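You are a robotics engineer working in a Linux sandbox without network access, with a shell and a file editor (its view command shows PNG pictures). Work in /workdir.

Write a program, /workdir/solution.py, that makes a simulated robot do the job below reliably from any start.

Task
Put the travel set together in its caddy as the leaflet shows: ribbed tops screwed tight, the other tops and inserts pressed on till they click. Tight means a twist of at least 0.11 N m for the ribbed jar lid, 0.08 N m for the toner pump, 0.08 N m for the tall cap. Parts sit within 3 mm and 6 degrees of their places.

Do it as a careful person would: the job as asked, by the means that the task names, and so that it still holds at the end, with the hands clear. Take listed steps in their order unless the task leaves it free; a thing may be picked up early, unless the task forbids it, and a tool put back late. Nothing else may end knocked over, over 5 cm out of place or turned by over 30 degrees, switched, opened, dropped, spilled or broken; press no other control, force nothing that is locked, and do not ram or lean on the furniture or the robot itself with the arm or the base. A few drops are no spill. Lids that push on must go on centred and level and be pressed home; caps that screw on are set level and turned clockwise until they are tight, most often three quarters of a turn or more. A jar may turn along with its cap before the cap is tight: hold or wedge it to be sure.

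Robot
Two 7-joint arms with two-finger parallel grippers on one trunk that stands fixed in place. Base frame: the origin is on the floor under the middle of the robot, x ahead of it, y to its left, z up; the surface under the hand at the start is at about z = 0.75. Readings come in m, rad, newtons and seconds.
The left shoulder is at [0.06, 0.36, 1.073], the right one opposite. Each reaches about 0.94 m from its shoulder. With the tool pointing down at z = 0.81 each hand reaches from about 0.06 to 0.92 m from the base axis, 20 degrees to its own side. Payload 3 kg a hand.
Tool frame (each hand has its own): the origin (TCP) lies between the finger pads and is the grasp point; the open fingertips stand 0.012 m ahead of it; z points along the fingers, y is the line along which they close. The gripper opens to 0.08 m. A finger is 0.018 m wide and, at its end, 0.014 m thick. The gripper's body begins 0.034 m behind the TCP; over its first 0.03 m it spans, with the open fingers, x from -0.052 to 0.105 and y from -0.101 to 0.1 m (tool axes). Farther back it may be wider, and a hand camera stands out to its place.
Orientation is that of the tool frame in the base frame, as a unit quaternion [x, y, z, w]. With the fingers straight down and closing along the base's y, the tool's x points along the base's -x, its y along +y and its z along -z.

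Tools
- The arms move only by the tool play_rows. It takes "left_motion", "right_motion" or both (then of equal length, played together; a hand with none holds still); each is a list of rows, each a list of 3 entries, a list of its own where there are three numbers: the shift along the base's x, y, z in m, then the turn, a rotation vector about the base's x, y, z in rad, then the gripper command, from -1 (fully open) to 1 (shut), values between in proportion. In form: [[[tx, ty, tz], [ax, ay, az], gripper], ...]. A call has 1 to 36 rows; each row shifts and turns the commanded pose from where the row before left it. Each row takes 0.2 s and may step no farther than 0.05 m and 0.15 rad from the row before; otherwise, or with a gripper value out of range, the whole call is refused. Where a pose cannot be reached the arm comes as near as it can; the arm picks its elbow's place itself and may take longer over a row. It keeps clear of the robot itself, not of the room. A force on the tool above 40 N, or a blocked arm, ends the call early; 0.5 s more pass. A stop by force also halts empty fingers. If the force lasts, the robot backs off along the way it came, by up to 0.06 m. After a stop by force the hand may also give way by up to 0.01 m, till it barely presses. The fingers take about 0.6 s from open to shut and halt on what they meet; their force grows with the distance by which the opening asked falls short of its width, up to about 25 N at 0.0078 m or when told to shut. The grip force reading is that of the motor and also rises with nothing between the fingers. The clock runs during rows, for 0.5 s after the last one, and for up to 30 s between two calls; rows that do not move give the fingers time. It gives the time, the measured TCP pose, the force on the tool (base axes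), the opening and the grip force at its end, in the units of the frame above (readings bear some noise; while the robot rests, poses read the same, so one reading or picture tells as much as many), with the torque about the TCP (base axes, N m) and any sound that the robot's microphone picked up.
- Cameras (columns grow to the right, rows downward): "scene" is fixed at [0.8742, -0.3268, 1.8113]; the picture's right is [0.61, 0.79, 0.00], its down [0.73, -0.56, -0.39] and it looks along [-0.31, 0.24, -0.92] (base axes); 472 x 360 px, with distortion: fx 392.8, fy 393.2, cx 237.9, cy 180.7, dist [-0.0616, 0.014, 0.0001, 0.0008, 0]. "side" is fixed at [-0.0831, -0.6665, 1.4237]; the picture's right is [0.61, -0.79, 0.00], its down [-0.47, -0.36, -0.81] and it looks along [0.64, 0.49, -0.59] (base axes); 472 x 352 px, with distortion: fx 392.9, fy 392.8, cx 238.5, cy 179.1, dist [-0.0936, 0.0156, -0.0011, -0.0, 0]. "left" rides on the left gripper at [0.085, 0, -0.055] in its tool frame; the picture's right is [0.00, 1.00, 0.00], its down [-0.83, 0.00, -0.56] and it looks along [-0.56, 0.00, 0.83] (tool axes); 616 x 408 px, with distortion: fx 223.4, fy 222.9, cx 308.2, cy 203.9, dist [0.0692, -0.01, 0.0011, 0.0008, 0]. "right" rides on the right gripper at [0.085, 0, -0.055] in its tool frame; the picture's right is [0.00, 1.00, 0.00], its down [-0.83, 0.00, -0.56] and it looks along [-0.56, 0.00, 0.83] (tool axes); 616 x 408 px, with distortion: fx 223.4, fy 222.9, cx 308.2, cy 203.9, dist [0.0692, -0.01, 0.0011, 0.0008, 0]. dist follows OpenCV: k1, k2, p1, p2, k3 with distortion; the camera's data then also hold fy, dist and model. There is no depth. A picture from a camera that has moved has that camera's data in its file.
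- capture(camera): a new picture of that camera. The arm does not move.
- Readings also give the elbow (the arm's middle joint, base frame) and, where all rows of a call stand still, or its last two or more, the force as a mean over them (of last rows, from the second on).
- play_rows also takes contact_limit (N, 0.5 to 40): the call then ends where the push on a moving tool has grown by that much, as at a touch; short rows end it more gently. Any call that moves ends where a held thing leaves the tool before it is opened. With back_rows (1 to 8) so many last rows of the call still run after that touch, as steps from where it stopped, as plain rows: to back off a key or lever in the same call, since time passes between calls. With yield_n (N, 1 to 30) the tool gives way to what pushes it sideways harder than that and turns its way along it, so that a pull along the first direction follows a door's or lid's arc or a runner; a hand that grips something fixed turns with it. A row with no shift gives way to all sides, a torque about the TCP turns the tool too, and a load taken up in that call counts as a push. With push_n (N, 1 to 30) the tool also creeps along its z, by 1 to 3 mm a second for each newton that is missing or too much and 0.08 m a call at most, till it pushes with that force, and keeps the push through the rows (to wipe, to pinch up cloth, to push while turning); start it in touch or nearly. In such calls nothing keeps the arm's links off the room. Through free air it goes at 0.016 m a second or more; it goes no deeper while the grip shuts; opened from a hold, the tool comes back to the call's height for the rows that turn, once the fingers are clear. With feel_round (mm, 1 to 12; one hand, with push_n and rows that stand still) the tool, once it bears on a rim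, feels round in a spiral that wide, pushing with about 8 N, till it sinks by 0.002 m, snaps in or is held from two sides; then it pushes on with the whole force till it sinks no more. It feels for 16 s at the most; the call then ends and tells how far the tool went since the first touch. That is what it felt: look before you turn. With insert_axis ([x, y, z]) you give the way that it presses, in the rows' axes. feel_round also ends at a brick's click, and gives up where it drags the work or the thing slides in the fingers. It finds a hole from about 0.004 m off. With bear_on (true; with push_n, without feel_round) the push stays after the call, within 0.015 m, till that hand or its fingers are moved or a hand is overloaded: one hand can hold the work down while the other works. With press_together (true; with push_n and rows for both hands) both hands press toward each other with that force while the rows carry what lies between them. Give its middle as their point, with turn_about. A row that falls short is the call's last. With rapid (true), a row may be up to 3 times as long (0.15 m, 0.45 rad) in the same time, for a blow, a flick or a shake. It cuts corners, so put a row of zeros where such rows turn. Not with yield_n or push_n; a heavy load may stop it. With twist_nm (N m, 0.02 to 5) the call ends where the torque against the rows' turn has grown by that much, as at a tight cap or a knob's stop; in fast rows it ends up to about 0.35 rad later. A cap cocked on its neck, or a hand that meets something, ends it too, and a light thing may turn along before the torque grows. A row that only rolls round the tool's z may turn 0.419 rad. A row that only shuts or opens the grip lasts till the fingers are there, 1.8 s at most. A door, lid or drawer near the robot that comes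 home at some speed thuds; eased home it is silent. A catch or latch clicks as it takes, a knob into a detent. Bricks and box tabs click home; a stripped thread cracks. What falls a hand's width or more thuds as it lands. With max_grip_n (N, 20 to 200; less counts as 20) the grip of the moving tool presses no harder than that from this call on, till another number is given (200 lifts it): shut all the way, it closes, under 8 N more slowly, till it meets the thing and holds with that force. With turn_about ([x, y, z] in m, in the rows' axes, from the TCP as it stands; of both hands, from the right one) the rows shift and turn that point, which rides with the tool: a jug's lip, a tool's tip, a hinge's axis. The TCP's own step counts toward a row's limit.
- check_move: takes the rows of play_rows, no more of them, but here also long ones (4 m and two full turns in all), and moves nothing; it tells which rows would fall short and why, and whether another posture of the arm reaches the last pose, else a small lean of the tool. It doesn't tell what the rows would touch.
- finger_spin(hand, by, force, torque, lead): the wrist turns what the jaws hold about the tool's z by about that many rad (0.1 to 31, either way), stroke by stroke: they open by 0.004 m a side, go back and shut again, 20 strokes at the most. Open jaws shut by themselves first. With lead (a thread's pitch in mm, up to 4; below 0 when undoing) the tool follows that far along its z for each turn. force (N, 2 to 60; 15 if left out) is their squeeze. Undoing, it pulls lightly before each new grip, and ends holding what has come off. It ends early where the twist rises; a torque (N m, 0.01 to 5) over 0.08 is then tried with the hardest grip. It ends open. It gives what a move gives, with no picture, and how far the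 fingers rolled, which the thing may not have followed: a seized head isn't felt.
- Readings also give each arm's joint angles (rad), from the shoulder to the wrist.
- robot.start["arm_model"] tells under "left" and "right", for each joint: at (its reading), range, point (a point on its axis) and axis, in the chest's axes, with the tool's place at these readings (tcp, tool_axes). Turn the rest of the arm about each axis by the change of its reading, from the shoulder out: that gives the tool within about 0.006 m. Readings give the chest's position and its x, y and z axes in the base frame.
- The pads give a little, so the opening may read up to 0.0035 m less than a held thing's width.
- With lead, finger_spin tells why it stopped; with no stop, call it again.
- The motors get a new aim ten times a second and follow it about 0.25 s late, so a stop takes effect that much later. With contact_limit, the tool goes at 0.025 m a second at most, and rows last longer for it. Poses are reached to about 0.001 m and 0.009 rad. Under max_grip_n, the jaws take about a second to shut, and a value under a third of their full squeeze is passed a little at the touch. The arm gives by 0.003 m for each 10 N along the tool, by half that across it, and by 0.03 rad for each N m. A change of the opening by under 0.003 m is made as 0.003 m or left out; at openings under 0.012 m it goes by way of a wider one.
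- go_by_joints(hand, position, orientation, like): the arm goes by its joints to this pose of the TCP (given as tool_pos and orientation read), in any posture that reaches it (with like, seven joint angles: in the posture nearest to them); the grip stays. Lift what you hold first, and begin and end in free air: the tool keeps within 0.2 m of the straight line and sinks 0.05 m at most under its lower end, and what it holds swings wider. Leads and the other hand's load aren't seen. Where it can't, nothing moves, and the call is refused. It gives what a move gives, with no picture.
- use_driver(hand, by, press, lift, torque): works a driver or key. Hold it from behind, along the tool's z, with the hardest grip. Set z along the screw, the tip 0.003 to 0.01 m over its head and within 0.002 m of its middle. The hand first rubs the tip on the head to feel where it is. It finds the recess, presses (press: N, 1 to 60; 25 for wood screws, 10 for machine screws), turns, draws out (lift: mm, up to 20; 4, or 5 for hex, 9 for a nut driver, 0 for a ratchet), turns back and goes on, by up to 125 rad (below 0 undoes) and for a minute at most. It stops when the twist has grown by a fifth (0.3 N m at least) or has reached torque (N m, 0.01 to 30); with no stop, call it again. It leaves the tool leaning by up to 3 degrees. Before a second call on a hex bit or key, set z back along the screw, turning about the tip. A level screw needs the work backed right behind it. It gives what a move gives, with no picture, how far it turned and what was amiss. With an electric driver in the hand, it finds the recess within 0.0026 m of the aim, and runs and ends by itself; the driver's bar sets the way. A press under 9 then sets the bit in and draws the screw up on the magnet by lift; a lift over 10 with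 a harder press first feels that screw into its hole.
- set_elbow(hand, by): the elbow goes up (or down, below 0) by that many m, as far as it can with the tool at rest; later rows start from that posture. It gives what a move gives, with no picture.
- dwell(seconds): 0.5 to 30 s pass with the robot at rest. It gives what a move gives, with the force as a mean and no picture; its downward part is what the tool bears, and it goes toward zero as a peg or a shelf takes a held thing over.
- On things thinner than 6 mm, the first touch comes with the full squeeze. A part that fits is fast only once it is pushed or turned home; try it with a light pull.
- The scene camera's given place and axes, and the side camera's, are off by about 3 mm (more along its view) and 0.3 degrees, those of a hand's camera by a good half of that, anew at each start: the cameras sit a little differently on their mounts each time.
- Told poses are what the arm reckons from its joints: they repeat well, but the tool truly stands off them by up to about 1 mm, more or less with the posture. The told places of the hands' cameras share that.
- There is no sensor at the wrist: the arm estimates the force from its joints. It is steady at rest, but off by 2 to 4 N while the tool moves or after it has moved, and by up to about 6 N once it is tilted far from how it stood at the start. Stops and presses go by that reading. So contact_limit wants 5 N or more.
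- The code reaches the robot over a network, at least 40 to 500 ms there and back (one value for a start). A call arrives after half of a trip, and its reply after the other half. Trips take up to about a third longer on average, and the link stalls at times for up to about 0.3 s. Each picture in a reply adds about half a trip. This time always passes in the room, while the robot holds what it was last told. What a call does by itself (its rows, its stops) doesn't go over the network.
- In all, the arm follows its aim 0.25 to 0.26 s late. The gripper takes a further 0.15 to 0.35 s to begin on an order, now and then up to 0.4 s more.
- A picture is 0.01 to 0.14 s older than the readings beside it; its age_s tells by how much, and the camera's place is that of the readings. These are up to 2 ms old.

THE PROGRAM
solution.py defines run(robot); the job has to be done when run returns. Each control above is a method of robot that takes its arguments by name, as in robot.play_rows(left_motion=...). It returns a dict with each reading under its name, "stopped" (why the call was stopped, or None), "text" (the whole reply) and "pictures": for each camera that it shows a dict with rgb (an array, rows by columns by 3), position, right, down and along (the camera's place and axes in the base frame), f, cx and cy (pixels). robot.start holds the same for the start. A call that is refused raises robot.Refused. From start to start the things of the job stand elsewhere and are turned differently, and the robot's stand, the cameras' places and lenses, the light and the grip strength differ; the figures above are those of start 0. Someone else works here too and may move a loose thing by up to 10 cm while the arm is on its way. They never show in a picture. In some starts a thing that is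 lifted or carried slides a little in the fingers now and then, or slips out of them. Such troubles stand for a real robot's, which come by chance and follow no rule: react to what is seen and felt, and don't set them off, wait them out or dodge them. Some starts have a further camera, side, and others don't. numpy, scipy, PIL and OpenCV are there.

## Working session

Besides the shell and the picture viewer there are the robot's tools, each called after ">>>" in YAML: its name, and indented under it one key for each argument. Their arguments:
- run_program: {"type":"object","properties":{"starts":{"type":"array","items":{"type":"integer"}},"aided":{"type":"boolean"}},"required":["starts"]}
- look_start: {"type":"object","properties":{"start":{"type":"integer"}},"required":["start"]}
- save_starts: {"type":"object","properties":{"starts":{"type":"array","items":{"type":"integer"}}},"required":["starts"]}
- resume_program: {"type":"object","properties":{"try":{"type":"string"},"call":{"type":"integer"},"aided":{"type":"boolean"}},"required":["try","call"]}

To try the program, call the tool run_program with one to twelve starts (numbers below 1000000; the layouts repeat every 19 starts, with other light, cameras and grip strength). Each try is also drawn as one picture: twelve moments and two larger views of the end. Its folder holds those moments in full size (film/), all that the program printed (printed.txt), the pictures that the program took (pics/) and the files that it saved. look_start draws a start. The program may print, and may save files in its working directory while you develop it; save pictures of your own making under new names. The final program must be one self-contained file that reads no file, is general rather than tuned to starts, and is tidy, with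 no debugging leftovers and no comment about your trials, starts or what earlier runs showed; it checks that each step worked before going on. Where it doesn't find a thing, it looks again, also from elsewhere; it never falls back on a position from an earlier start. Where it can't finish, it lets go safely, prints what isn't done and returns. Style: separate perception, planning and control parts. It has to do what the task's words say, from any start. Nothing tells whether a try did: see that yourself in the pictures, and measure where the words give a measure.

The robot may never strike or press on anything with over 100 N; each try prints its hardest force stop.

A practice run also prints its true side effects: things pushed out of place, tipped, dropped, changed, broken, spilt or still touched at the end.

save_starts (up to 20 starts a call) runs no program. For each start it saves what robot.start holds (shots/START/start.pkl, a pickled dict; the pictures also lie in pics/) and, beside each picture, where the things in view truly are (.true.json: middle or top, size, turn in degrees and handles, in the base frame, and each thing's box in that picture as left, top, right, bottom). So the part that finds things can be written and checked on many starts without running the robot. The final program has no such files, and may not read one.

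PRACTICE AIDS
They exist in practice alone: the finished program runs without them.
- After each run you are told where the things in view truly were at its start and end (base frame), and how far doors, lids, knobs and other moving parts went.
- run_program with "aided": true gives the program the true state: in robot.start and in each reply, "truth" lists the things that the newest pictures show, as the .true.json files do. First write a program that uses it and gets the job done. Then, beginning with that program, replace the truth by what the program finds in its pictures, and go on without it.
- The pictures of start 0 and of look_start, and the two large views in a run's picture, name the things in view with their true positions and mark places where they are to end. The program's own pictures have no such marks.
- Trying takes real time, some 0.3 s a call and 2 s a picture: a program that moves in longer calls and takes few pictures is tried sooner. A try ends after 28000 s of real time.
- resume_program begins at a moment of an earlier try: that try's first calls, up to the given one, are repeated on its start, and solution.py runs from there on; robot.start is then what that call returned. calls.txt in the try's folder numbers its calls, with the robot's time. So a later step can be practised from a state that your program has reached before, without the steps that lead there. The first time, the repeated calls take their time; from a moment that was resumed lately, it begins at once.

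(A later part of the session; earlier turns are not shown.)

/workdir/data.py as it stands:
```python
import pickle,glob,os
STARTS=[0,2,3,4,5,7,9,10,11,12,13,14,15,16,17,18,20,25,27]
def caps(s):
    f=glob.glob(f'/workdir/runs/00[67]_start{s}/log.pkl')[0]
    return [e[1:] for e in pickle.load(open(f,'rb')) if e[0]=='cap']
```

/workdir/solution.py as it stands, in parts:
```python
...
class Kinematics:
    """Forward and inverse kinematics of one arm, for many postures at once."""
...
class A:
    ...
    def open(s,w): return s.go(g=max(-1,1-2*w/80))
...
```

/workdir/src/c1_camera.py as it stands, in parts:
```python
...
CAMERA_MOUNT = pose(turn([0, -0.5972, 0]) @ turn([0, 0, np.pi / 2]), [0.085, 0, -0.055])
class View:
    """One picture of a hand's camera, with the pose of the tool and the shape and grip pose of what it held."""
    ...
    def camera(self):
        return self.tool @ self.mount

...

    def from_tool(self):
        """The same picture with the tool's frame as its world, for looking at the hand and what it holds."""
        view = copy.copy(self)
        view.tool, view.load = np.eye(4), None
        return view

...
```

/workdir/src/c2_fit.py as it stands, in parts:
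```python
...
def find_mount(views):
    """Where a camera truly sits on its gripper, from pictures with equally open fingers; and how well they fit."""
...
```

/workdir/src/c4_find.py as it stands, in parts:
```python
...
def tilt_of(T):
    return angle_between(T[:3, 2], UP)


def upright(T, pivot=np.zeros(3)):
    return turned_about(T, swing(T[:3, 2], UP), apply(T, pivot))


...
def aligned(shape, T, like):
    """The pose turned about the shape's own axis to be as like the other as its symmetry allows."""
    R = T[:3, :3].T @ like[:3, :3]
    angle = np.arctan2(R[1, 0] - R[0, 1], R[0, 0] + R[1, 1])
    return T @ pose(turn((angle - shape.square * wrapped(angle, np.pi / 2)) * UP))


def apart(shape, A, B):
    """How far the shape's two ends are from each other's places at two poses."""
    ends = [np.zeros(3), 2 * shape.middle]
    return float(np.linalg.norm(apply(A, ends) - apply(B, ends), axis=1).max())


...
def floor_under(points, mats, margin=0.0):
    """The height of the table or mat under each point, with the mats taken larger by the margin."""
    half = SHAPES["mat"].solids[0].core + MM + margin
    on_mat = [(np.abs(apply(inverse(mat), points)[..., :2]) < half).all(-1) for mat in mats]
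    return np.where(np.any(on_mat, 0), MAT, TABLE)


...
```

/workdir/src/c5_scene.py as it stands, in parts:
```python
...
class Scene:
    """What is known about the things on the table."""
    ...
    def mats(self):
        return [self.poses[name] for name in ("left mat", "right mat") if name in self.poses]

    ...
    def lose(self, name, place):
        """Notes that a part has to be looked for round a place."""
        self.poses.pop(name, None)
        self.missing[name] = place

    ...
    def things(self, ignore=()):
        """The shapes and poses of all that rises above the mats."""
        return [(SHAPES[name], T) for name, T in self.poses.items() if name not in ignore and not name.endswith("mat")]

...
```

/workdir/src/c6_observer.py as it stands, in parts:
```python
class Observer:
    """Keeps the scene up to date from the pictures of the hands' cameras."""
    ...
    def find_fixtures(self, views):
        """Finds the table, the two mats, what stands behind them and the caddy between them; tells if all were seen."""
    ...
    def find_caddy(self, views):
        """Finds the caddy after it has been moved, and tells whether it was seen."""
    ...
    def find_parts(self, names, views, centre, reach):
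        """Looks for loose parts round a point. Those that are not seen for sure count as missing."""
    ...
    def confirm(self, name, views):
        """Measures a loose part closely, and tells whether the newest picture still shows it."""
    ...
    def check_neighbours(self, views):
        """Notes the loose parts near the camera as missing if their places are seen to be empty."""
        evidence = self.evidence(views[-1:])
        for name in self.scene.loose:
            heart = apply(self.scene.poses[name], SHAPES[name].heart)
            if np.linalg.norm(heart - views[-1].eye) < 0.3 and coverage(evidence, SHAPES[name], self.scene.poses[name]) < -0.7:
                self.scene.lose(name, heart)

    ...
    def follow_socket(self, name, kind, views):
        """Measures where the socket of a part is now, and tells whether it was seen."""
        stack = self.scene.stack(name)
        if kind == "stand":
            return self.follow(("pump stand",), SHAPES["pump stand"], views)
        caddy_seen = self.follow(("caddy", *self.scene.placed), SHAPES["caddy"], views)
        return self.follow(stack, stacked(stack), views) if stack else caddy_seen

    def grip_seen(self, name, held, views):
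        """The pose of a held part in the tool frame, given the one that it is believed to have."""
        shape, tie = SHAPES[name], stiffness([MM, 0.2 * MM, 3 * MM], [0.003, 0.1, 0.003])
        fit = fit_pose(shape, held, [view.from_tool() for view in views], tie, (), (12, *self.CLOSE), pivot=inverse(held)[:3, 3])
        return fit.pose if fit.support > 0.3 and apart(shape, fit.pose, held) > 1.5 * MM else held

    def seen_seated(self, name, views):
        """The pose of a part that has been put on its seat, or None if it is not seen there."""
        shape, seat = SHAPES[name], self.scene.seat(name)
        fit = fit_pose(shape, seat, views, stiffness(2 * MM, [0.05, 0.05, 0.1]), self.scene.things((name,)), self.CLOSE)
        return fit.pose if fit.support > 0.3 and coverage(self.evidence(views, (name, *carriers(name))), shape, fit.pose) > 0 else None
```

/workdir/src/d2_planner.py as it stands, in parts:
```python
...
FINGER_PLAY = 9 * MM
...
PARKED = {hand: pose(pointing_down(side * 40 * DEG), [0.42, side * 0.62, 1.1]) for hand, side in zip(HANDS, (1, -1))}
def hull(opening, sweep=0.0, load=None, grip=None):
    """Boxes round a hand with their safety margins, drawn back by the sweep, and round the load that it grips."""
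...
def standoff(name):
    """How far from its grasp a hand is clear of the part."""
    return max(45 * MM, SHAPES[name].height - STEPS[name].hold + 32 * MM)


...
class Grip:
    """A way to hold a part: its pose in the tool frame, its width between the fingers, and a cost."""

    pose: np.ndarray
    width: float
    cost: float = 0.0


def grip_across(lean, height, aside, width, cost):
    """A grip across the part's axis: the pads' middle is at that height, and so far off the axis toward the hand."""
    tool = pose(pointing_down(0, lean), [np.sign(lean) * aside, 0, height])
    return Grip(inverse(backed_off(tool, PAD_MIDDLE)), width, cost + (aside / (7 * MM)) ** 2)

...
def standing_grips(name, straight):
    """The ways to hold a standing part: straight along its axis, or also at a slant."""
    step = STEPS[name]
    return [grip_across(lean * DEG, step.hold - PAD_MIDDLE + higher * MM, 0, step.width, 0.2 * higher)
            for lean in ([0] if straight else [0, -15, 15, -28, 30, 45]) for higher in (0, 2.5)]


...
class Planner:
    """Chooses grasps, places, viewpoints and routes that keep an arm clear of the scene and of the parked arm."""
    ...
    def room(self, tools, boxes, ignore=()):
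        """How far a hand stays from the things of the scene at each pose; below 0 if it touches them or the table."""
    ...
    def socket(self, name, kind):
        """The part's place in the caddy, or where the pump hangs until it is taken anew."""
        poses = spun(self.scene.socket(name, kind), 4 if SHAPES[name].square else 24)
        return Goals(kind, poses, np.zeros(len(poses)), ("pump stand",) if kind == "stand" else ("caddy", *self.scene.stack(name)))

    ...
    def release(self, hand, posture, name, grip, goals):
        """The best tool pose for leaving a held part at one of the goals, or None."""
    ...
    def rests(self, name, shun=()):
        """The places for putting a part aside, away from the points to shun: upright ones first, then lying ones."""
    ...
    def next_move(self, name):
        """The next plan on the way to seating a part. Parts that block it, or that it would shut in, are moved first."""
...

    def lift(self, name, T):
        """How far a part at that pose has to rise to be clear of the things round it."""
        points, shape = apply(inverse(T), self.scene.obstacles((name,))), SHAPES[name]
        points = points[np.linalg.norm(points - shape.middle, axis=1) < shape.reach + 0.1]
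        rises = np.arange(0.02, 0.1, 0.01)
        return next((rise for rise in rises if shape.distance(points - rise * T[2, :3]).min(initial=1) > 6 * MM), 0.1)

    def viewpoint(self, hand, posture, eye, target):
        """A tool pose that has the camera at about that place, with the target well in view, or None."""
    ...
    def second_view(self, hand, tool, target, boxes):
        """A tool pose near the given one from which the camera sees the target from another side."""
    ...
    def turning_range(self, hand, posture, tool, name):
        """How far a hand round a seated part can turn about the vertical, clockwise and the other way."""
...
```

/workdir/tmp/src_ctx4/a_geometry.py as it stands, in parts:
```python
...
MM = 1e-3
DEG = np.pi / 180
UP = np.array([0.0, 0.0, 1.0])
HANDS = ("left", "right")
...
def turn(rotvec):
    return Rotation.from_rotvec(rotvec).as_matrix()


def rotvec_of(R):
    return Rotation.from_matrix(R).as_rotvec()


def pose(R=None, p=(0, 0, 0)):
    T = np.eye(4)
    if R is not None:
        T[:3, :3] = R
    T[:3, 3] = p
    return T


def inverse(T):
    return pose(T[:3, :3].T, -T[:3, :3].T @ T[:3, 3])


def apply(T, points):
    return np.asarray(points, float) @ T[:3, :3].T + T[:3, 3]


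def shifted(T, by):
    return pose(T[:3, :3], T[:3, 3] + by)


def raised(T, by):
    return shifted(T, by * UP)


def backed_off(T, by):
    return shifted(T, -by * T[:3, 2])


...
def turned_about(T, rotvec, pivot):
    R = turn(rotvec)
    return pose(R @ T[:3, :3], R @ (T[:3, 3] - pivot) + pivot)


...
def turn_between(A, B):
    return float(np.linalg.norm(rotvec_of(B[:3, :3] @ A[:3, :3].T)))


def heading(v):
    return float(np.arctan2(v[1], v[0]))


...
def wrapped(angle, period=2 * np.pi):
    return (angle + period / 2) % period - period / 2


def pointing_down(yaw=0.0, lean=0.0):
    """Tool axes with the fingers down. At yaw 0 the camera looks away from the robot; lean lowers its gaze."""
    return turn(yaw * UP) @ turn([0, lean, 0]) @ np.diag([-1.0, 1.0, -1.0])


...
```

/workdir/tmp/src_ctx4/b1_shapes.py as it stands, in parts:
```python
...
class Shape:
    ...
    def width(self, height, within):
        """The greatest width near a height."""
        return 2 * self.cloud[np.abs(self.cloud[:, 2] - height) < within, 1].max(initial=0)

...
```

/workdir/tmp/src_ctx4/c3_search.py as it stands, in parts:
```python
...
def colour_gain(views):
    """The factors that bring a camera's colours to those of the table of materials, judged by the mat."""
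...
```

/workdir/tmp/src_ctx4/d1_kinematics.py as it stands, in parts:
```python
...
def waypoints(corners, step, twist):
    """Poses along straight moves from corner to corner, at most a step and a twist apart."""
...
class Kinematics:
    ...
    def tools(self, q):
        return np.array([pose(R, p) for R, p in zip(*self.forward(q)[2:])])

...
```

```bash
cd /workdir; cat > src/e1_arm.py <<'E'


# ======================================================================================================================
# Control
# ======================================================================================================================

ROWS_PER_CALL = 36
GIVE = 0.4 * MM  # how far the arm gives for each newton along the tool
TOUCH = 7


class Setback(Exception):
    """A step did not go as planned, so the next one has to be planned anew."""


class Slip(Setback):
    """A held part has left the fingers."""


class Arm:
    """One arm with its gripper and its camera. Every move is reckoned from the measured pose of the tool."""

    def __init__(self, robot, hand):
        self.robot, self.hand = robot, hand
        self.mount, self.gain, self.offsets = CAMERA_MOUNT, np.ones(3, np.float32), []
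        self.load = self.grip = None
        self.opening, self.clicked, self.parked = 0.08, False, False
        self.read(robot.start)

    @property
    def boxes(self):
        return hull(self.width, 0, self.load, self.grip)

    def read(self, reply):
        self.tool = pose(Rotation.from_quat(reply[f"{self.hand}_orientation"]).as_matrix(), reply[f"{self.hand}_tool_pos"])
        self.posture = np.array(reply[f"{self.hand}_joint angles"])
        self.force = np.array(reply[f"{self.hand}_wrist_force"])
        self.width, self.stopped = reply[f"{self.hand}_width"], reply.get("stopped")
        self.clicked |= "snap" in str(reply.get("heard"))
        if self.load and self.width < self.grip.width - 6 * MM:
            raise Slip(f"the {self.load} slipped out of the {self.hand} hand")

    def look(self):
        """A picture from the hand's camera, whose told place is brought in line with the tool's readings."""
        reply = self.robot.capture(camera=self.hand)
        self.read(reply)
        load = self.load and (SHAPES[self.load], self.grip.pose)
        view = View(reply["pictures"][self.hand], self.hand, self.width, self.mount, load)
        self.offsets.append(self.tool[:3, 3] - view.tool[:3, 3])
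        view.tool, view.gain = shifted(view.tool, np.mean(self.offsets, 0)), self.gain
        return view

    def calibrate(self, views):
        """Learns the camera's place and colours from pictures of the mats taken with the fingers wide open."""
        mount, support = find_mount(views)
        self.mount, self.gain = mount if support > 0.3 else self.mount, colour_gain(views)
        for view in views:
            view.recalibrate(self.mount, self.gain)

    def play(self, poses, **options):
        """Plays a row from each pose to the next, and tells whether the arm got through without a stop."""
        rows = [[(B[:3, 3] - A[:3, 3]).tolist(), rotvec_of(B[:3, :3] @ A[:3, :3].T).tolist(), 1 - self.opening / 0.04]
                for A, B in itertools.pairwise(poses)]
        self.stopped = None
        while rows and not self.stopped:
            call, rows = rows[:ROWS_PER_CALL], rows[ROWS_PER_CALL:]
            self.read(self.robot.play_rows(**{f"{self.hand}_motion": call}, **options))
        return not self.stopped

    def move(self, *corners, step=0.04, **options):
        """Moves straight from corner to corner, with a pause at each so as not to cut it."""
        legs = [waypoints(ends, step, 0.14) for ends in itertools.pairwise([self.tool, *corners]) if differ(*ends)]
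        return self.play([T for leg in legs for T in leg], **options)

    def settle(self, goal):
        """Takes out what a move through free air has left over."""
        for _ in range(2):
            if np.linalg.norm(goal[:3, 3] - self.tool[:3, 3]) > 0.5 * MM or turn_between(goal, self.tool) > 0.4 * DEG:
                self.move(goal)

    def swing(self, goal, posture):
        """Goes to a pose by the joints, and tells whether the robot agreed to."""
        try:
            self.read(self.robot.go_by_joints(hand=self.hand, position=goal[:3, 3].tolist(), like=posture.tolist(),
                                              orientation=Rotation.from_matrix(goal[:3, :3]).as_quat().tolist()))
        except self.robot.Refused:
            return False
        return True

    def set_opening(self, opening):
        self.opening = opening
        self.play([self.tool] * 3)

    def hold(self, name, grip):
        """Shuts the fingers on a part, and tells whether they met something of its width."""
        self.set_opening(0.0)
        if abs(self.width - grip.width + 0.5 * MM) < 3 * MM:
            self.load, self.grip = name, grip
        return self.load is not None

    def let_go(self):
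        self.load = None
        self.set_opening(min(self.grip.width + FINGER_PLAY, 0.08))

    def ease(self):
        """Takes the push off that a contact has left."""
        if self.force[2] > 4:
            self.move(raised(self.tool, GIVE * self.force[2]))

    def press(self, force, gap=0.0):
        """Presses straight down with about that force on something that is a gap away."""
        self.move(raised(self.tool, -gap - 1.3 * GIVE * force), step=MM, contact_limit=force)
        self.ease()

    def twist(self, angle, axis, step, **options):
        """Turns the tool about the vertical through a point, and tells by how much it did."""
        start = self.tool
        angles = np.linspace(0, angle, int(np.ceil(abs(angle) / step)) + 1)
        self.play([turned_about(start, part * UP, axis) for part in angles], **options)
        return angle / 2 + wrapped(heading(self.tool[:3, 1]) - heading(start[:3, 1]) - angle / 2)
E
cat > src/e2_assembler.py <<'E'


OVERVIEWS = {"right": [(0.34, -0.32), (0.5, -0.25)], "left": [(0.34, 0.24), (0.5, 0.15)]}
ROUND_A_MAT = [(-0.1, 0.13), (0.07, 0.1), (0.07, -0.1), (-0.1, -0.1), (-0.06, -0.26)]
ROUND_A_SPOT = [(-0.09, 0.08), (0.05, 0.0), (-0.09, -0.08)]
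RIGHT_MAT_PARTS = {"roller ball", "talc shaker", "brush handle", "tall cap", "sifter", "brush head", "talc cap", "wide cover"}
ATTEMPTS = 12


class Assembler:
    """Does the job part by part, with one arm at work and the other parked."""

    def __init__(self, robot):
        chest = pose(np.array(robot.start["chest axes"]).T, robot.start["chest position"])
        self.arms = {hand: Arm(robot, hand) for hand in HANDS}
        self.scene = Scene()
        self.observer = Observer(self.scene)
        self.planner = Planner(self.scene, {hand: Kinematics(robot.start["arm_model"][hand], chest) for hand in HANDS})

    # Getting about

    def go(self, arm, goal):
        """Takes a hand to a pose, over the things on the table."""
        route = self.planner.route(arm.hand, arm.posture, arm.tool, goal, arm.boxes)
        if route is None:
            raise Setback(f"there is no way for the {arm.hand} hand")
        arm.parked = False
        if arm.move(*route.first) and route.posture is not None:
            self.swing(arm, route.posture, route.then[0])
            arm.move(*route.then)
        if arm.stopped or np.linalg.norm(arm.tool[:3, 3] - goal[:3, 3]) > 10 * MM:
            raise Setback(f"the {arm.hand} hand did not get through")

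    def swing(self, arm, posture, goal, splits=2):
        """Goes by the joints, in several parts if the robot finds no way for the whole."""
        if arm.swing(goal, posture):
            return
        if not splits:
            raise Setback(f"the {arm.hand} arm cannot change its posture")
        halfway = (arm.posture + posture) / 2
        self.swing(arm, halfway, self.planner.kinematics[arm.hand].tools(halfway)[0], splits - 1)
        self.swing(arm, posture, goal, splits - 1)

    def park(self, arm):
        if not arm.parked:
            self.go(arm, PARKED[arm.hand])
            arm.parked = True

    def use(self, hand):
        """The arm of that hand, once the other one is out of its way."""
        self.park(self.arms[HANDS[hand == "left"]])
        return self.arms[hand]

    # Looking

    def look_from(self, arm, goal):
        self.go(arm, goal)
        return arm.look()

    def look_around(self, arm, centre, places):
        """Pictures from above the places, which are given from a centre, outward being the hand's own side."""
        views, centre = [], np.array([*centre[:2], TABLE])
        for ahead, outward in places:
            offset = np.array([ahead, outward if arm.hand == "left" else -outward, 0])
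            goal = self.planner.viewpoint(arm.hand, arm.posture, centre + offset + 0.24 * UP, centre + offset * [0, 0.7, 0])
            if goal is not None:
                views.append(self.look_from(arm, goal))
        return views

    def inspect(self, arm, hover, target, opening):
        """Two pictures of a target from different sides, the last from the hover pose and with that opening."""
        boxes = np.vstack([arm.boxes, hull(opening)])
        first = self.look_from(arm, self.planner.second_view(arm.hand, hover, target, boxes))
        arm.opening = opening
        views = [first, self.look_from(arm, hover)]
        self.observer.check_neighbours(views)
        return views

    def overview(self):
        """Finds the fixtures roughly, from high above, and returns each hand's pictures."""
        views = {hand: [] for hand in HANDS}
        for attempt in range(2):
            for hand, places in OVERVIEWS.items():
                arm, axes = self.use(hand), pointing_down(0, 10 * DEG)
                views[hand].append(self.look_from(arm, pose(axes, np.array([*places[attempt], 1.17]) - axes @ CAMERA_MOUNT[:3, 3])))
                arm.calibrate(views[hand])
            if self.observer.find_fixtures(views["left"] + views["right"]):
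                return views
        raise Setback("the caddy, the mats or the leaflet are not to be seen")

    def survey(self):
        """Finds everything on the table. Each part is looked for round its usual mat first."""
        views = self.overview()
        for hand in HANDS:
            views[hand] += self.look_around(self.use(hand), self.scene.poses[f"{hand} mat"][:3, 3], ROUND_A_MAT)
            self.arms[hand].calibrate(views[hand])
        self.observer.find_fixtures(views["left"] + views["right"])
        for hand, mat in zip(HANDS, self.scene.mats):
            names = [name for name in STEPS if (name in RIGHT_MAT_PARTS) == (hand == "right")]
            self.observer.find_parts(names, views[hand], mat[:3, 3], 0.25)

    def search(self, name):
        """Looks for a missing part: first where it was last seen, then over both mats."""
        place = self.scene.missing[name]
        near, far = sorted(HANDS, key=lambda hand: np.linalg.norm((self.planner.kinematics[hand].points[0] - place)[:2] / 0.5) - 1)
        rounds = [(near, place, ROUND_A_SPOT, 0.2), *((hand, self.scene.poses[f"{hand} mat"][:3, 3], ROUND_A_MAT, 0.35) for hand in (near, far))]
        for hand, centre, places, reach in rounds:
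            views = self.look_around(self.use(hand), centre, places)
            if views:
                self.observer.check_neighbours(views)
                self.observer.find_parts(list(self.scene.missing), views, centre, reach)
            if name in self.scene.poses:
                return
        del self.scene.missing[name]

    # Picking and placing

    def pick(self, plan):
        """Takes a part up as planned, if a close look shows it where it was thought to be."""
        arm, name, shape = self.use(plan.hand), plan.name, SHAPES[plan.name]
        expected, opening = self.scene.poses[name], self.planner.opening(name, plan.tool, plan.grip.width)
        views = self.inspect(arm, backed_off(plan.tool, standoff(name)), apply(expected, shape.heart), opening)
        if not self.observer.confirm(name, views) or self.scene.missing:
            raise Setback(f"the {', '.join(self.scene.missing)} has been moved")
        motion = self.scene.poses[name] @ inverse(expected)
        tool = motion @ plan.tool
        if apart(shape, self.scene.poses[name], expected) > 12 * MM or not self.planner.still_fits(name, tool, opening):
            raise Setback(f"the {name} is not quite where it seemed to be")
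        arm.move(backed_off(tool, standoff(name)), tool, contact_limit=TOUCH + 1)
        if not arm.stopped:
            arm.settle(tool)
        grip = plan.grip.displaced(inverse(arm.tool) @ tool)
        if np.linalg.norm(arm.tool[:3, 3] - tool[:3, 3]) > 3 * MM or not arm.hold(name, grip):
            self.planner.failed.append(tool)
            arm.set_opening(opening)
            arm.move(backed_off(tool, standoff(name)))
            raise Setback(f"the fingers did not get hold of the {name}")
        lift = self.planner.lift(name, self.scene.poses[name])
        del self.scene.poses[name]
        arm.move(raised(arm.tool, lift), step=0.015)
        return arm

    def release_pose(self, arm, goals):
        tool = self.planner.release(arm.hand, arm.posture, arm.load, arm.grip, goals)
        if tool is None:
            raise Setback(f"the {arm.load} cannot be brought to its place as it is held")
        return tool

    def check_grip(self, arm, views):
        arm.grip = Grip(self.observer.grip_seen(arm.load, arm.grip.pose, views), arm.grip.width)

    def leave(self, arm, name, T):
        """Lets go of a part, which then has that pose, and draws the hand back."""
        arm.ease()
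        arm.let_go()
        self.scene.put(name, T)
        arm.move(backed_off(arm.tool, standoff(name)), step=0.025)

    def set_down(self, arm, goals):
        """Stands or lays the held part on the table."""
        name, tool = arm.load, self.release_pose(arm, goals)
        T = tool @ arm.grip.pose
        self.check_grip(arm, [self.look_from(arm, raised(tool, 0.03))])
        tool = shifted(tool, T[:3, 3] - (tool @ arm.grip.pose)[:3, 3])
        arm.move(raised(tool, 8 * MM), contact_limit=TOUCH)
        if not arm.stopped:
            arm.move(raised(tool, -MM), step=1.5 * MM, contact_limit=TOUCH)
        if tilt_of(T) < 30 * DEG:
            T = upright(T)
            T[2, 3] = floor_under(T[:3, 3], self.scene.mats)
        self.leave(arm, name, T)

    def find_socket(self, arm, kind):
        """Hovers over the socket of the held part, measures both, and returns the tool pose that seats the part."""
        name, shape = arm.load, SHAPES[arm.load]
        for _ in range(3):
            tool, depth = self.release_pose(arm, self.planner.socket(name, kind)), self.scene.depth(name, kind)
            expected = tool @ arm.grip.pose
            views = self.inspect(arm, raised(tool, depth + 0.02), expected[:3, 3] + depth * UP, 0.0)
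            self.check_grip(arm, views)
            if self.observer.follow_socket(name, kind, views):
                return aligned(shape, self.scene.socket(name, kind), expected) @ inverse(arm.grip.pose)
            views = self.look_around(arm, expected[:3, 3], ROUND_A_SPOT)
            if views and kind != "stand":
                self.observer.find_caddy(views)
        raise Setback(f"the place for the {name} is not to be seen")

    def insert(self, arm, kind):
        """Lowers the held part into its socket until it rests there, on its catch or on its thread."""
        name, step = arm.load, STEPS[arm.load]
        travel = step.travel if kind == "seat" else 0.0
        for _ in range(3):
            tool, depth = self.find_socket(arm, kind), self.scene.depth(name, kind)
            arm.move(raised(tool, depth + 0.02), raised(tool, depth + 5 * MM), step=0.015)
            arm.settle(raised(tool, depth + 5 * MM))
            arm.clicked = False
            arm.move(raised(tool, travel - (MM if step.fit == "loose" else 3 * MM)), step=1.5 * MM, contact_limit=TOUCH)
            short = arm.tool[2, 3] - tool[2, 3] - travel
            if arm.clicked or short < max(2 * MM, 0.35 * depth * (step.fit == "loose")):
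                return
            arm.move(raised(arm.tool, depth + 0.015 - short), step=0.015)
        raise Setback(f"the {name} does not go in")

    # Making fast

    def click_on(self, arm, name):
        """Presses a part home, first in the grip and then with the shut fingertips, and tells whether it clicked."""
        for force in (12, 19):
            if not arm.clicked:
                arm.press(force, MM)
        seat = self.scene.seat(name)
        self.leave(arm, name, seat)
        if not arm.clicked:
            arm.set_opening(0.0)
            tips = apply(seat, [0, 0, SHAPES[name].height + STEPS[name].travel]) + 12 * MM * UP
            arm.move(pose(pointing_down(heading(-arm.tool[:3, 0])), tips + 6 * MM * UP), step=0.02)
            for force, gap in ((25, 8 * MM), (34, 3 * MM)):
                if not arm.clicked:
                    arm.press(force, gap)
            arm.move(raised(arm.tool, 0.035))

    def regrip(self, arm, name, height, back):
        """Opens the fingers round a seated cap, turns them back and grips it again at that height."""
        arm.ease()
        axis = (arm.tool @ arm.grip.pose)[:3, 3]
        arm.let_go()
        turned = arm.twist(back, axis, 0.14)
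        grip = standing_grips(name, True)[0]
        arm.settle(pose(pointing_down(heading(-arm.tool[:3, 0])), [*axis[:2], height + STEPS[name].hold]))
        if not arm.hold(name, grip):
            raise Setback(f"the fingers lost the {name}")
        return turned

    def screw_on(self, arm, name):
        """Turns a cap clockwise, stroke by stroke, while pushing it down, until it stops twice running.

        The push keeps the caddy from turning along, and a round bottle until its thread is at its end."""
        step, seat = STEPS[name], self.scene.seat(name)
        thread, firm = 2 * np.pi * step.turns, 10 if SHAPES[step.onto].square else 15
        ahead, behind = self.planner.turning_range(arm.hand, arm.posture, arm.tool, name)
        turned, stops = 0.0, 0
        while stops < 2 and turned < thread + 80 * DEG:
            running = thread - 40 * DEG - turned
            if ahead < 15 * DEG:
                back = min(behind, max(running, 0) + 130 * DEG)
                back = self.regrip(arm, name, seat[2, 3] + step.travel * max(1 - turned / thread, 0), back)
                ahead, behind = ahead + back, behind - back
            axis = (arm.tool @ arm.grip.pose)[:3, 3]
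            if running > 10 * DEG and not stops:
                done = -arm.twist(-min(ahead, running), axis, 0.14, push_n=5, twist_nm=0.2)
            else:
                done = -arm.twist(-min(ahead, 60 * DEG), axis, 0.07, push_n=firm, twist_nm=0.2)
            stops = (stops * (done < 25 * DEG) + 1) if arm.stopped else 0
            turned, ahead, behind = turned + done, ahead - done, behind + done
        self.leave(arm, name, seat)

    def square_up(self, arm, name):
        """Turns a square bottle back to the middle of its well's play, by its cap."""
        bottle = STEPS[name].onto
        askew = wrapped(heading(self.scene.poses[bottle][:3, 0]) - heading(self.scene.poses["caddy"][:3, 0]), np.pi / 2)
        if abs(askew) < 2 * DEG:
            return False
        seat = self.scene.seat(name)
        tool = pose(pointing_down(heading(-arm.tool[:3, 0])), apply(seat, [0, 0, STEPS[name].hold]))
        arm.move(backed_off(tool, standoff(name)), tool, contact_limit=TOUCH + 1)
        if arm.hold(name, standing_grips(name, True)[0]):
            arm.twist(-askew, seat[:3, 3], 0.03)
        self.leave(arm, name, seat)
        return True

    def check_seated(self, arm, name):
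        """Looks whether a part sits on its seat. If it does not, it counts as loose again."""
        shape, hover = SHAPES[name], arm.tool
        views = [arm.look()]
        for _ in range(2):
            self.observer.follow_socket(name, "seat", views)
            T, seat = self.observer.seen_seated(name, views), self.scene.seat(name)
            if T is not None and apart(shape, T, seat) < 2.5 * MM:
                self.scene.put(name, T if STEPS[name].onto == "caddy" else seat)
                return True
            views.append(self.look_from(arm, self.planner.second_view(arm.hand, hover, seat[:3, 3], arm.boxes)))
            self.go(arm, hover)
        if T is None:
            self.scene.lose(name, seat[:3, 3])
        else:
            self.scene.put(name, T)
        return False

    # The job

    def carry_out(self, plan):
        """Moves one part as planned."""
        name, kind, step = plan.name, plan.goals.kind, STEPS[plan.name]
        arm = self.pick(plan)
        if kind == "floor":
            return self.set_down(arm, plan.goals)
        self.insert(arm, kind)
        if kind != "seat" or step.fit == "loose":
            self.leave(arm, name, self.scene.socket(name, kind))
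        elif step.fit == "click":
            self.click_on(arm, name)
        else:
            self.screw_on(arm, name)
        if kind == "seat" and (step.fit == "click" and arm.clicked or self.check_seated(arm, name)):
            self.scene.placed.append(name)
            for _ in range(3 * (step.fit == "screw" and SHAPES[step.onto].square)):
                if not self.square_up(arm, name):
                    break
                self.observer.follow_socket(name, "seat", [arm.look()])

    def recover(self, setback):
        """Frees the hands after a setback."""
        for arm in self.arms.values():
            if arm.load and isinstance(setback, Slip):
                self.scene.lose(arm.load, arm.tool[:3, 3])
                arm.let_go()
            elif arm.load:
                self.put_aside(arm)

    def put_aside(self, arm):
        name = arm.load
        for goals in self.planner.rests(name):
            if goals.kind == "floor" and self.planner.release(arm.hand, arm.posture, name, arm.grip, goals) is not None:
                return self.set_down(arm, goals)
            if goals.kind == "stand":
                self.insert(arm, "stand")
                return self.leave(arm, name, self.scene.socket(name, "stand"))

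    def place(self, name):
        """Works on a part until it is in place, or there is nothing left to try."""
        setback = None
        for _ in range(ATTEMPTS):
            try:
                self.recover(setback)
                setback = None
                if name in self.scene.placed:
                    return
                while self.scene.missing:
                    self.search(next(iter(self.scene.missing)))
                plan = name in self.scene.poses and self.planner.next_move(name)
                if not plan:
                    return
                self.carry_out(plan)
            except Setback as trouble:
                print(f"Setback: {trouble}.")
                setback = trouble

    def work(self):
        self.survey()
        for name, step in STEPS.items():
            if step.onto == "caddy" or step.onto in self.scene.placed:
                self.place(name)


def run(robot):
    assembler = Assembler(robot)
    try:
        assembler.work()
        for arm in assembler.arms.values():
            assembler.park(arm)
    except Setback as setback:
        print(f"Stopped: {setback}.")
    left_over = [name for name in STEPS if name not in assembler.scene.placed]
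    print(f"Not done: {', '.join(left_over)}." if left_over else "The travel set is complete.")
E
python - <<'E'
p='/workdir/src/a_geometry.py'; s=open(p).read()
s=s.replace('''def heading(v):''','''def differ(A, B):
    return np.abs(A - B).max() > 1e-4


def heading(v):''')
open(p,'w').write(s)
p='/workdir/src/c1_camera.py'; s=open(p).read()
s=s.replace('''    def from_tool(self):''','''    def recalibrate(self, mount, gain):
        self.mount, self.gain = mount, gain
        self.__dict__.pop("tones", None)

    def from_tool(self):''')
open(p,'w').write(s)
p='/workdir/src/d2_planner.py'; s=open(p).read()
s=s.replace('''    cost: float = 0.0

''','''    cost: float = 0.0

    def displaced(self, error):
        """The grip that comes about if the part is off by a small motion; the jaws undo some of that."""
        return Grip(pose(turn(rotvec_of(error[:3, :3]) * [0, 1, 0]), error[:3, 3] * [1, 0, 1]) @ self.pose, self.width)

''',1)
s=s.replace('''    def lift(self''','''    def still_fits(self, name, tool, opening):
        """Whether a grasp that has been adjusted keeps the hand off the other things."""
        return self.room(tool[None], hull(opening, standoff(name)), (name,))[0] > -MM

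    def lift(self''')
open(p,'w').write(s)
E
cat > z_dev.py <<'E'


# ---- development only ----
import pickle, time, traceback
LOG, PICS, STATE = [], [0], {}
def _plain(x):
    if isinstance(x, View): return ('view', x.index, x.hand, x.opening, x.tool, x.mount, x.gain, x.load and (x.load_name, x.load[1]))
    if isinstance(x, Shape): return 'shape'
    if isinstance(x, (list, tuple)): return type(x)(_plain(v) for v in x)
    if isinstance(x, (Arm,)): return x.hand
    if isinstance(x, Transfer): return ('plan', x.name, x.hand, x.tool, x.grip.pose, x.grip.width, x.goals.kind)
    if isinstance(x, Goals): return x.kind
    if isinstance(x, Exception): return str(x)
    return x
def _wrap(cls, name, scene=True):
    f = getattr(cls, name)
    def g(self, *a, **k):
        S = self.scene; e = dict(op=name, t=STATE.get('t'), call=STATE.get('n'), args=_plain(a), before=dict(S.poses), placed=list(S.placed), truth=STATE.get('truth')); LOG.append(e); c = time.process_time()
        try:
            r = f(self, *a, **k); e['result'] = _plain(r); return r
        except Exception as x:
            e['error'] = repr(x); raise
        finally:
            e['after'] = dict(S.poses); e['cpu'] = time.process_time() - c; e['t1'] = STATE.get('t')
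    setattr(cls, name, g)
for _n in [n for n in vars(Observer) if not n.startswith('_') and n not in ('evidence', 'CLOSE', 'follow') and callable(getattr(Observer, n))]: _wrap(Observer, _n)
for _n in ('pick', 'insert', 'set_down', 'click_on', 'screw_on', 'square_up', 'check_seated', 'search', 'find_socket', 'place', 'survey'):
    if hasattr(Assembler, _n): _wrap(Assembler, _n)
_wrap(Planner, 'next_move')
_look = Arm.look
def look(self):
    v = _look(self); v.index = STATE['n']; v.load_name = self.load; return v
Arm.look = look
class Recorder:
    def __init__(s, robot): s.r = robot; s.start = robot.start; s.Refused = robot.Refused; STATE['n'] = 0
    def __getattr__(s, name):
        def f(**k):
            e = dict(op='call', name=name, k=k); LOG.append(e)
            try: o = getattr(s.r, name)(**k)
            except s.Refused as x:
                e['refused'] = str(x); raise
            STATE['n'] += 1; STATE['t'] = o['time_s']; e['call'] = STATE['n']
            if o.get('truth'): STATE['truth'] = o['truth']
            e['reply'] = {a: b for a, b in o.items() if a not in ('pictures', 'arm_model')}
            return o
        return f
_run, _init = run, Assembler.__init__
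def init(self, robot): _init(self, robot); STATE['job'] = self
Assembler.__init__ = init
def run(robot):
    try: _run(Recorder(robot))
    except Exception: traceback.print_exc()
    S = STATE['job'].scene; print('t=%.0f calls=%d cpu=%.0f' % (STATE['t'], STATE['n'], time.process_time()))
    pickle.dump(dict(log=LOG, table=S.table, bare=S.bare), open('log.pkl', 'wb'))
E
cat src/*.py z_dev.py > solution.py; python -c "import solution"
```

```text
(no output)
```

>>> run_program:
  starts: [0]
  aided: true

```text
start 0: the program ran to its end; ended at 7 s after 3 calls; force stops 0; side effects: none; picture: runs/026_start0/film.png
truly, at the start (base frame, m): travel caddy middle [0.58, -0.167, 0.762], turned -92.0 degrees; square jar middle [0.566, -0.008, 0.776], turned -147.0 degrees; cream refill middle [0.573, 0.151, 0.779], turned 156.0 degrees; toner bottle middle [0.656, -0.01, 0.798], turned 145.0 degrees; lip balm middle [0.586, 0.09, 0.781], turned -67.0 degrees; roller bottle middle [0.461, 0.131, 0.788], turned -28.0 degrees; roller ball middle [0.608, -0.314, 0.766], turned -21.0 degrees; talc shaker middle [0.531, -0.339, 0.789], turned 40.0 degrees; brush handle middle [0.602, -0.412, 0.783], turned 142.0 degrees; ribbed jar lid middle [0.436, 0.009, 0.767], turned -159.0 degrees; toner pump middle [0.505, 0.216, 0.769], turned 147.0 degrees; pump button middle [0.439, 0.189, 0.763], turned 26.0 degrees; narrow cover middle [0.701, 0.3, 0.762], turned -89.0 degrees; balm cap middle [0.549, 0.272, 0.76], turned 1.0 degrees; ball holder middle [0.474, 0.074, 0.766], turned 3.0 degrees; tall cap middle [0.457, -0.315, 0.772], turned -173.0 degrees
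truly, at the end (base frame, m): travel caddy middle [0.58, -0.167, 0.762], turned -92.0 degrees; square jar middle [0.566, -0.008, 0.776], turned -147.0 degrees; cream refill middle [0.573, 0.151, 0.779], turned 156.0 degrees; toner bottle middle [0.656, -0.01, 0.798], turned 145.0 degrees; lip balm middle [0.586, 0.09, 0.781], turned -67.0 degrees; roller bottle middle [0.461, 0.131, 0.788], turned -28.0 degrees; roller ball middle [0.608, -0.314, 0.766], turned -21.0 degrees; talc shaker middle [0.531, -0.339, 0.789], turned 40.0 degrees; brush handle middle [0.602, -0.412, 0.783], turned 142.0 degrees; ribbed jar lid middle [0.436, 0.009, 0.767], turned -159.0 degrees; toner pump middle [0.505, 0.216, 0.769], turned 147.0 degrees; pump button middle [0.439, 0.189, 0.763], turned 26.0 degrees; narrow cover middle [0.701, 0.3, 0.762], turned -89.0 degrees; balm cap middle [0.549, 0.272, 0.76], turned 1.0 degrees; ball holder middle [0.474, 0.074, 0.766], turned 3.0 degrees; tall cap middle [0.457, -0.315, 0.772], turned -173.0 degrees
Traceback (most recent call last):
  File "solution.py", line 2297, in run
    try: _run(Recorder(robot))
         ~~~~^^^^^^^^^^^^^^^^^
  File "solution.py", line 2240, in run
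    assembler.work()
    ~~~~~~~~~~~~~~^^
  File "solution.py", line 2231, in work
    self.survey()
    ~~~~~~~~~~~^^
  File "solution.py", line 2266, in g
    r = f(self, *a, **k); e['result'] = _plain(r); return r
  File "solution.py", line 1975, in survey
    views = self.overview()
  File "solution.py", line 1967, in overview
    views[hand].append(self.look_from(arm, pose(axes, np.array([*places[attempt], 1.17]) - axes @ CAMERA_MOUNT[:3, 3])))
                       ~~~~~~~~~~~~~~^^^^^^^^^^^^^^^^^^^^^^^^^^^^^^^^^^^^^^^^^^^^^^^^^^^^^^^^^^^^^^^^^^^^^^^^^^^^^^^^^^
  File "solution.py", line 1940, in look_from
    return arm.look()
           ~~~~~~~~^^
  File "solution.py", line 2278, in look
    v = _look(self); v.index = STATE['n']; v.load_name = self.load; return v
  File "solution.py", line 1807, in look
    reply = self.robot.capture(camera=self.hand)
  File "solution.py", line 2288, in f
    STATE['n'] += 1; STATE['t'] = o['time_s']; e['call'] = STATE['n']
                                  ~^^^^^^^^^^
KeyError: 'time_s'
t=6 calls=3 cpu=1
```

```bash
cd /workdir; python - <<'E'
from data import *
o=caps(0)[0]
import pickle
L=pickle.load(open('runs/006_start0/log.pkl','rb'))
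e=[e for e in L if e[0]=='cap'][0]; print(e[3].keys())
E
grep -n "capture" e2.py e3.py e4.py base.py| head; cat runs/026_start0/calls.txt | cut -c1-200; ls runs/026_start0/pics
```

```text
dict_keys(['stopped', 'text', 'time_s', 'left_tool_pos', 'left_orientation', 'left_wrist_force', 'left_torque', 'left_width', 'left_grasp_force', 'left_joint angles', 'left_elbow', 'right_tool_pos', 'right_orientation', 'right_wrist_force', 'right_torque', 'right_width', 'right_grasp_force', 'right_joint angles', 'right_elbow', 'chest position', 'chest axes', 'truth', 'pictures'])
e2.py:9:        o=robot.capture(camera=h); log.append(o['truth'])
e3.py:14:        o=robot.capture(camera=h); log.append((h,L.o)); return Cam(o['pictures'][h])
e4.py:14:            B.look_from(S+[0,-sg*0.15,zc],ori(sg*90,pitch)); o=robot.capture(camera=B.h); log.append((name,A.h,B.o,o['pictures'][B.h]))
1 3.9 s play_rows
2 5.8 s play_rows
3 6.3 s capture
000_left.json
000_left.png
000_right.json
000_right.png
000_scene.json
000_scene.png
000_side.json
000_side.png
004_right.json
004_right.png
```

```bash
cd /workdir; python - <<'E'
p='src/e1_arm.py'; s=open(p).read()
s=s.replace('''        reply = self.robot.capture(camera=self.hand)
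        self.read(reply)
        load = self.load and (SHAPES[self.load], self.grip.pose)
        view = View(reply["pictures"][self.hand], self.hand, self.width, self.mount, load)
''','''        picture = self.robot.capture(camera=self.hand)["pictures"][self.hand]
        view = View(picture, self.hand, self.width, self.mount, self.load and (SHAPES[self.load], self.grip.pose))
''')
open(p,'w').write(s)
p='z_dev.py'; s=open(p).read()
s=s.replace("STATE['t'] = o['time_s'];","STATE['t'] = o.get('time_s', STATE.get('t'));")
open(p,'w').write(s)
E
cat src/*.py z_dev.py > solution.py
```

```text
(no output)
```

>>> run_program:
  starts: [0]
  aided: true

```text
start 0: the program ran to its end; ended at 56 s after 27 calls; force stops 0; side effects: none; picture: runs/027_start0/film.png
truly, at the start (base frame, m): travel caddy middle [0.58, -0.167, 0.762], turned -92.0 degrees; square jar middle [0.566, -0.008, 0.776], turned -147.0 degrees; cream refill middle [0.573, 0.151, 0.779], turned 156.0 degrees; toner bottle middle [0.656, -0.01, 0.798], turned 145.0 degrees; lip balm middle [0.586, 0.09, 0.781], turned -67.0 degrees; roller bottle middle [0.461, 0.131, 0.788], turned -28.0 degrees; roller ball middle [0.608, -0.314, 0.766], turned -21.0 degrees; talc shaker middle [0.531, -0.339, 0.789], turned 40.0 degrees; brush handle middle [0.602, -0.412, 0.783], turned 142.0 degrees; ribbed jar lid middle [0.436, 0.009, 0.767], turned -159.0 degrees; toner pump middle [0.505, 0.216, 0.769], turned 147.0 degrees; pump button middle [0.439, 0.189, 0.763], turned 26.0 degrees; narrow cover middle [0.701, 0.3, 0.762], turned -89.0 degrees; balm cap middle [0.549, 0.272, 0.76], turned 1.0 degrees; ball holder middle [0.474, 0.074, 0.766], turned 3.0 degrees;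 tall cap middle [0.457, -0.315, 0.772], turned -173.0 degrees
truly, at the end (base frame, m): travel caddy middle [0.58, -0.167, 0.762], turned -92.0 degrees; square jar middle [0.566, -0.008, 0.776], turned -147.0 degrees; cream refill middle [0.573, 0.151, 0.779], turned 156.0 degrees; toner bottle middle [0.656, -0.01, 0.798], turned 145.0 degrees; lip balm middle [0.586, 0.09, 0.781], turned -67.0 degrees; roller bottle middle [0.461, 0.131, 0.788], turned -28.0 degrees; roller ball middle [0.608, -0.314, 0.766], turned -21.0 degrees; talc shaker middle [0.531, -0.339, 0.789], turned 40.0 degrees; brush handle middle [0.602, -0.412, 0.783], turned 142.0 degrees; ribbed jar lid middle [0.436, 0.009, 0.767], turned -159.0 degrees; toner pump middle [0.505, 0.216, 0.769], turned 147.0 degrees; pump button middle [0.439, 0.189, 0.763], turned 26.0 degrees; narrow cover middle [0.701, 0.3, 0.762], turned -89.0 degrees; balm cap middle [0.549, 0.272, 0.76], turned 1.0 degrees; ball holder middle [0.474, 0.074, 0.766], turned 3.0 degrees; tall cap middle [0.457, -0.315, 0.772], turned -173.0 degrees
Traceback (most recent call last):
  File "solution.py", line 2295, in run
    try: _run(Recorder(robot))
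         ~~~~^^^^^^^^^^^^^^^^^
  File "solution.py", line 2238, in run
    assembler.work()
    ~~~~~~~~~~~~~~^^
  File "solution.py", line 2232, in work
    self.place(name)
    ~~~~~~~~~~^^^^^^
  File "solution.py", line 2264, in g
    r = f(self, *a, **k); e['result'] = _plain(r); return r
  File "solution.py", line 2223, in place
    self.carry_out(plan)
    ~~~~~~~~~~~~~~^^^^^^
  File "solution.py", line 2174, in carry_out
    arm = self.pick(plan)
  File "solution.py", line 2264, in g
    r = f(self, *a, **k); e['result'] = _plain(r); return r
  File "solution.py", line 2002, in pick
    views = self.inspect(arm, backed_off(plan.tool, standoff(name)), apply(expected, shape.heart), opening)
  File "solution.py", line 1953, in inspect
    first = self.look_from(arm, self.planner.second_view(arm.hand, hover, target, boxes))
                                ~~~~~~~~~~~~~~~~~~~~~~~~^^^^^^^^^^^^^^^^^^^^^^^^^^^^^^^^
  File "solution.py", line 1716, in second_view
    shifts = [nearer] * (np.linalg.norm(nearer) > 0.045 and lean_of(tool) < 25 * DEG) + [aside, -aside]
             ~~~~~~~~~^~~~~~~~~~~~~~~~~~~~~~~~~~~~~~~~~~~~~~~~~~~~~~~~~~~~~~~~~~~~~~~
TypeError: can't multiply sequence by non-int of type 'numpy.bool'
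t=55 calls=27 cpu=29
```

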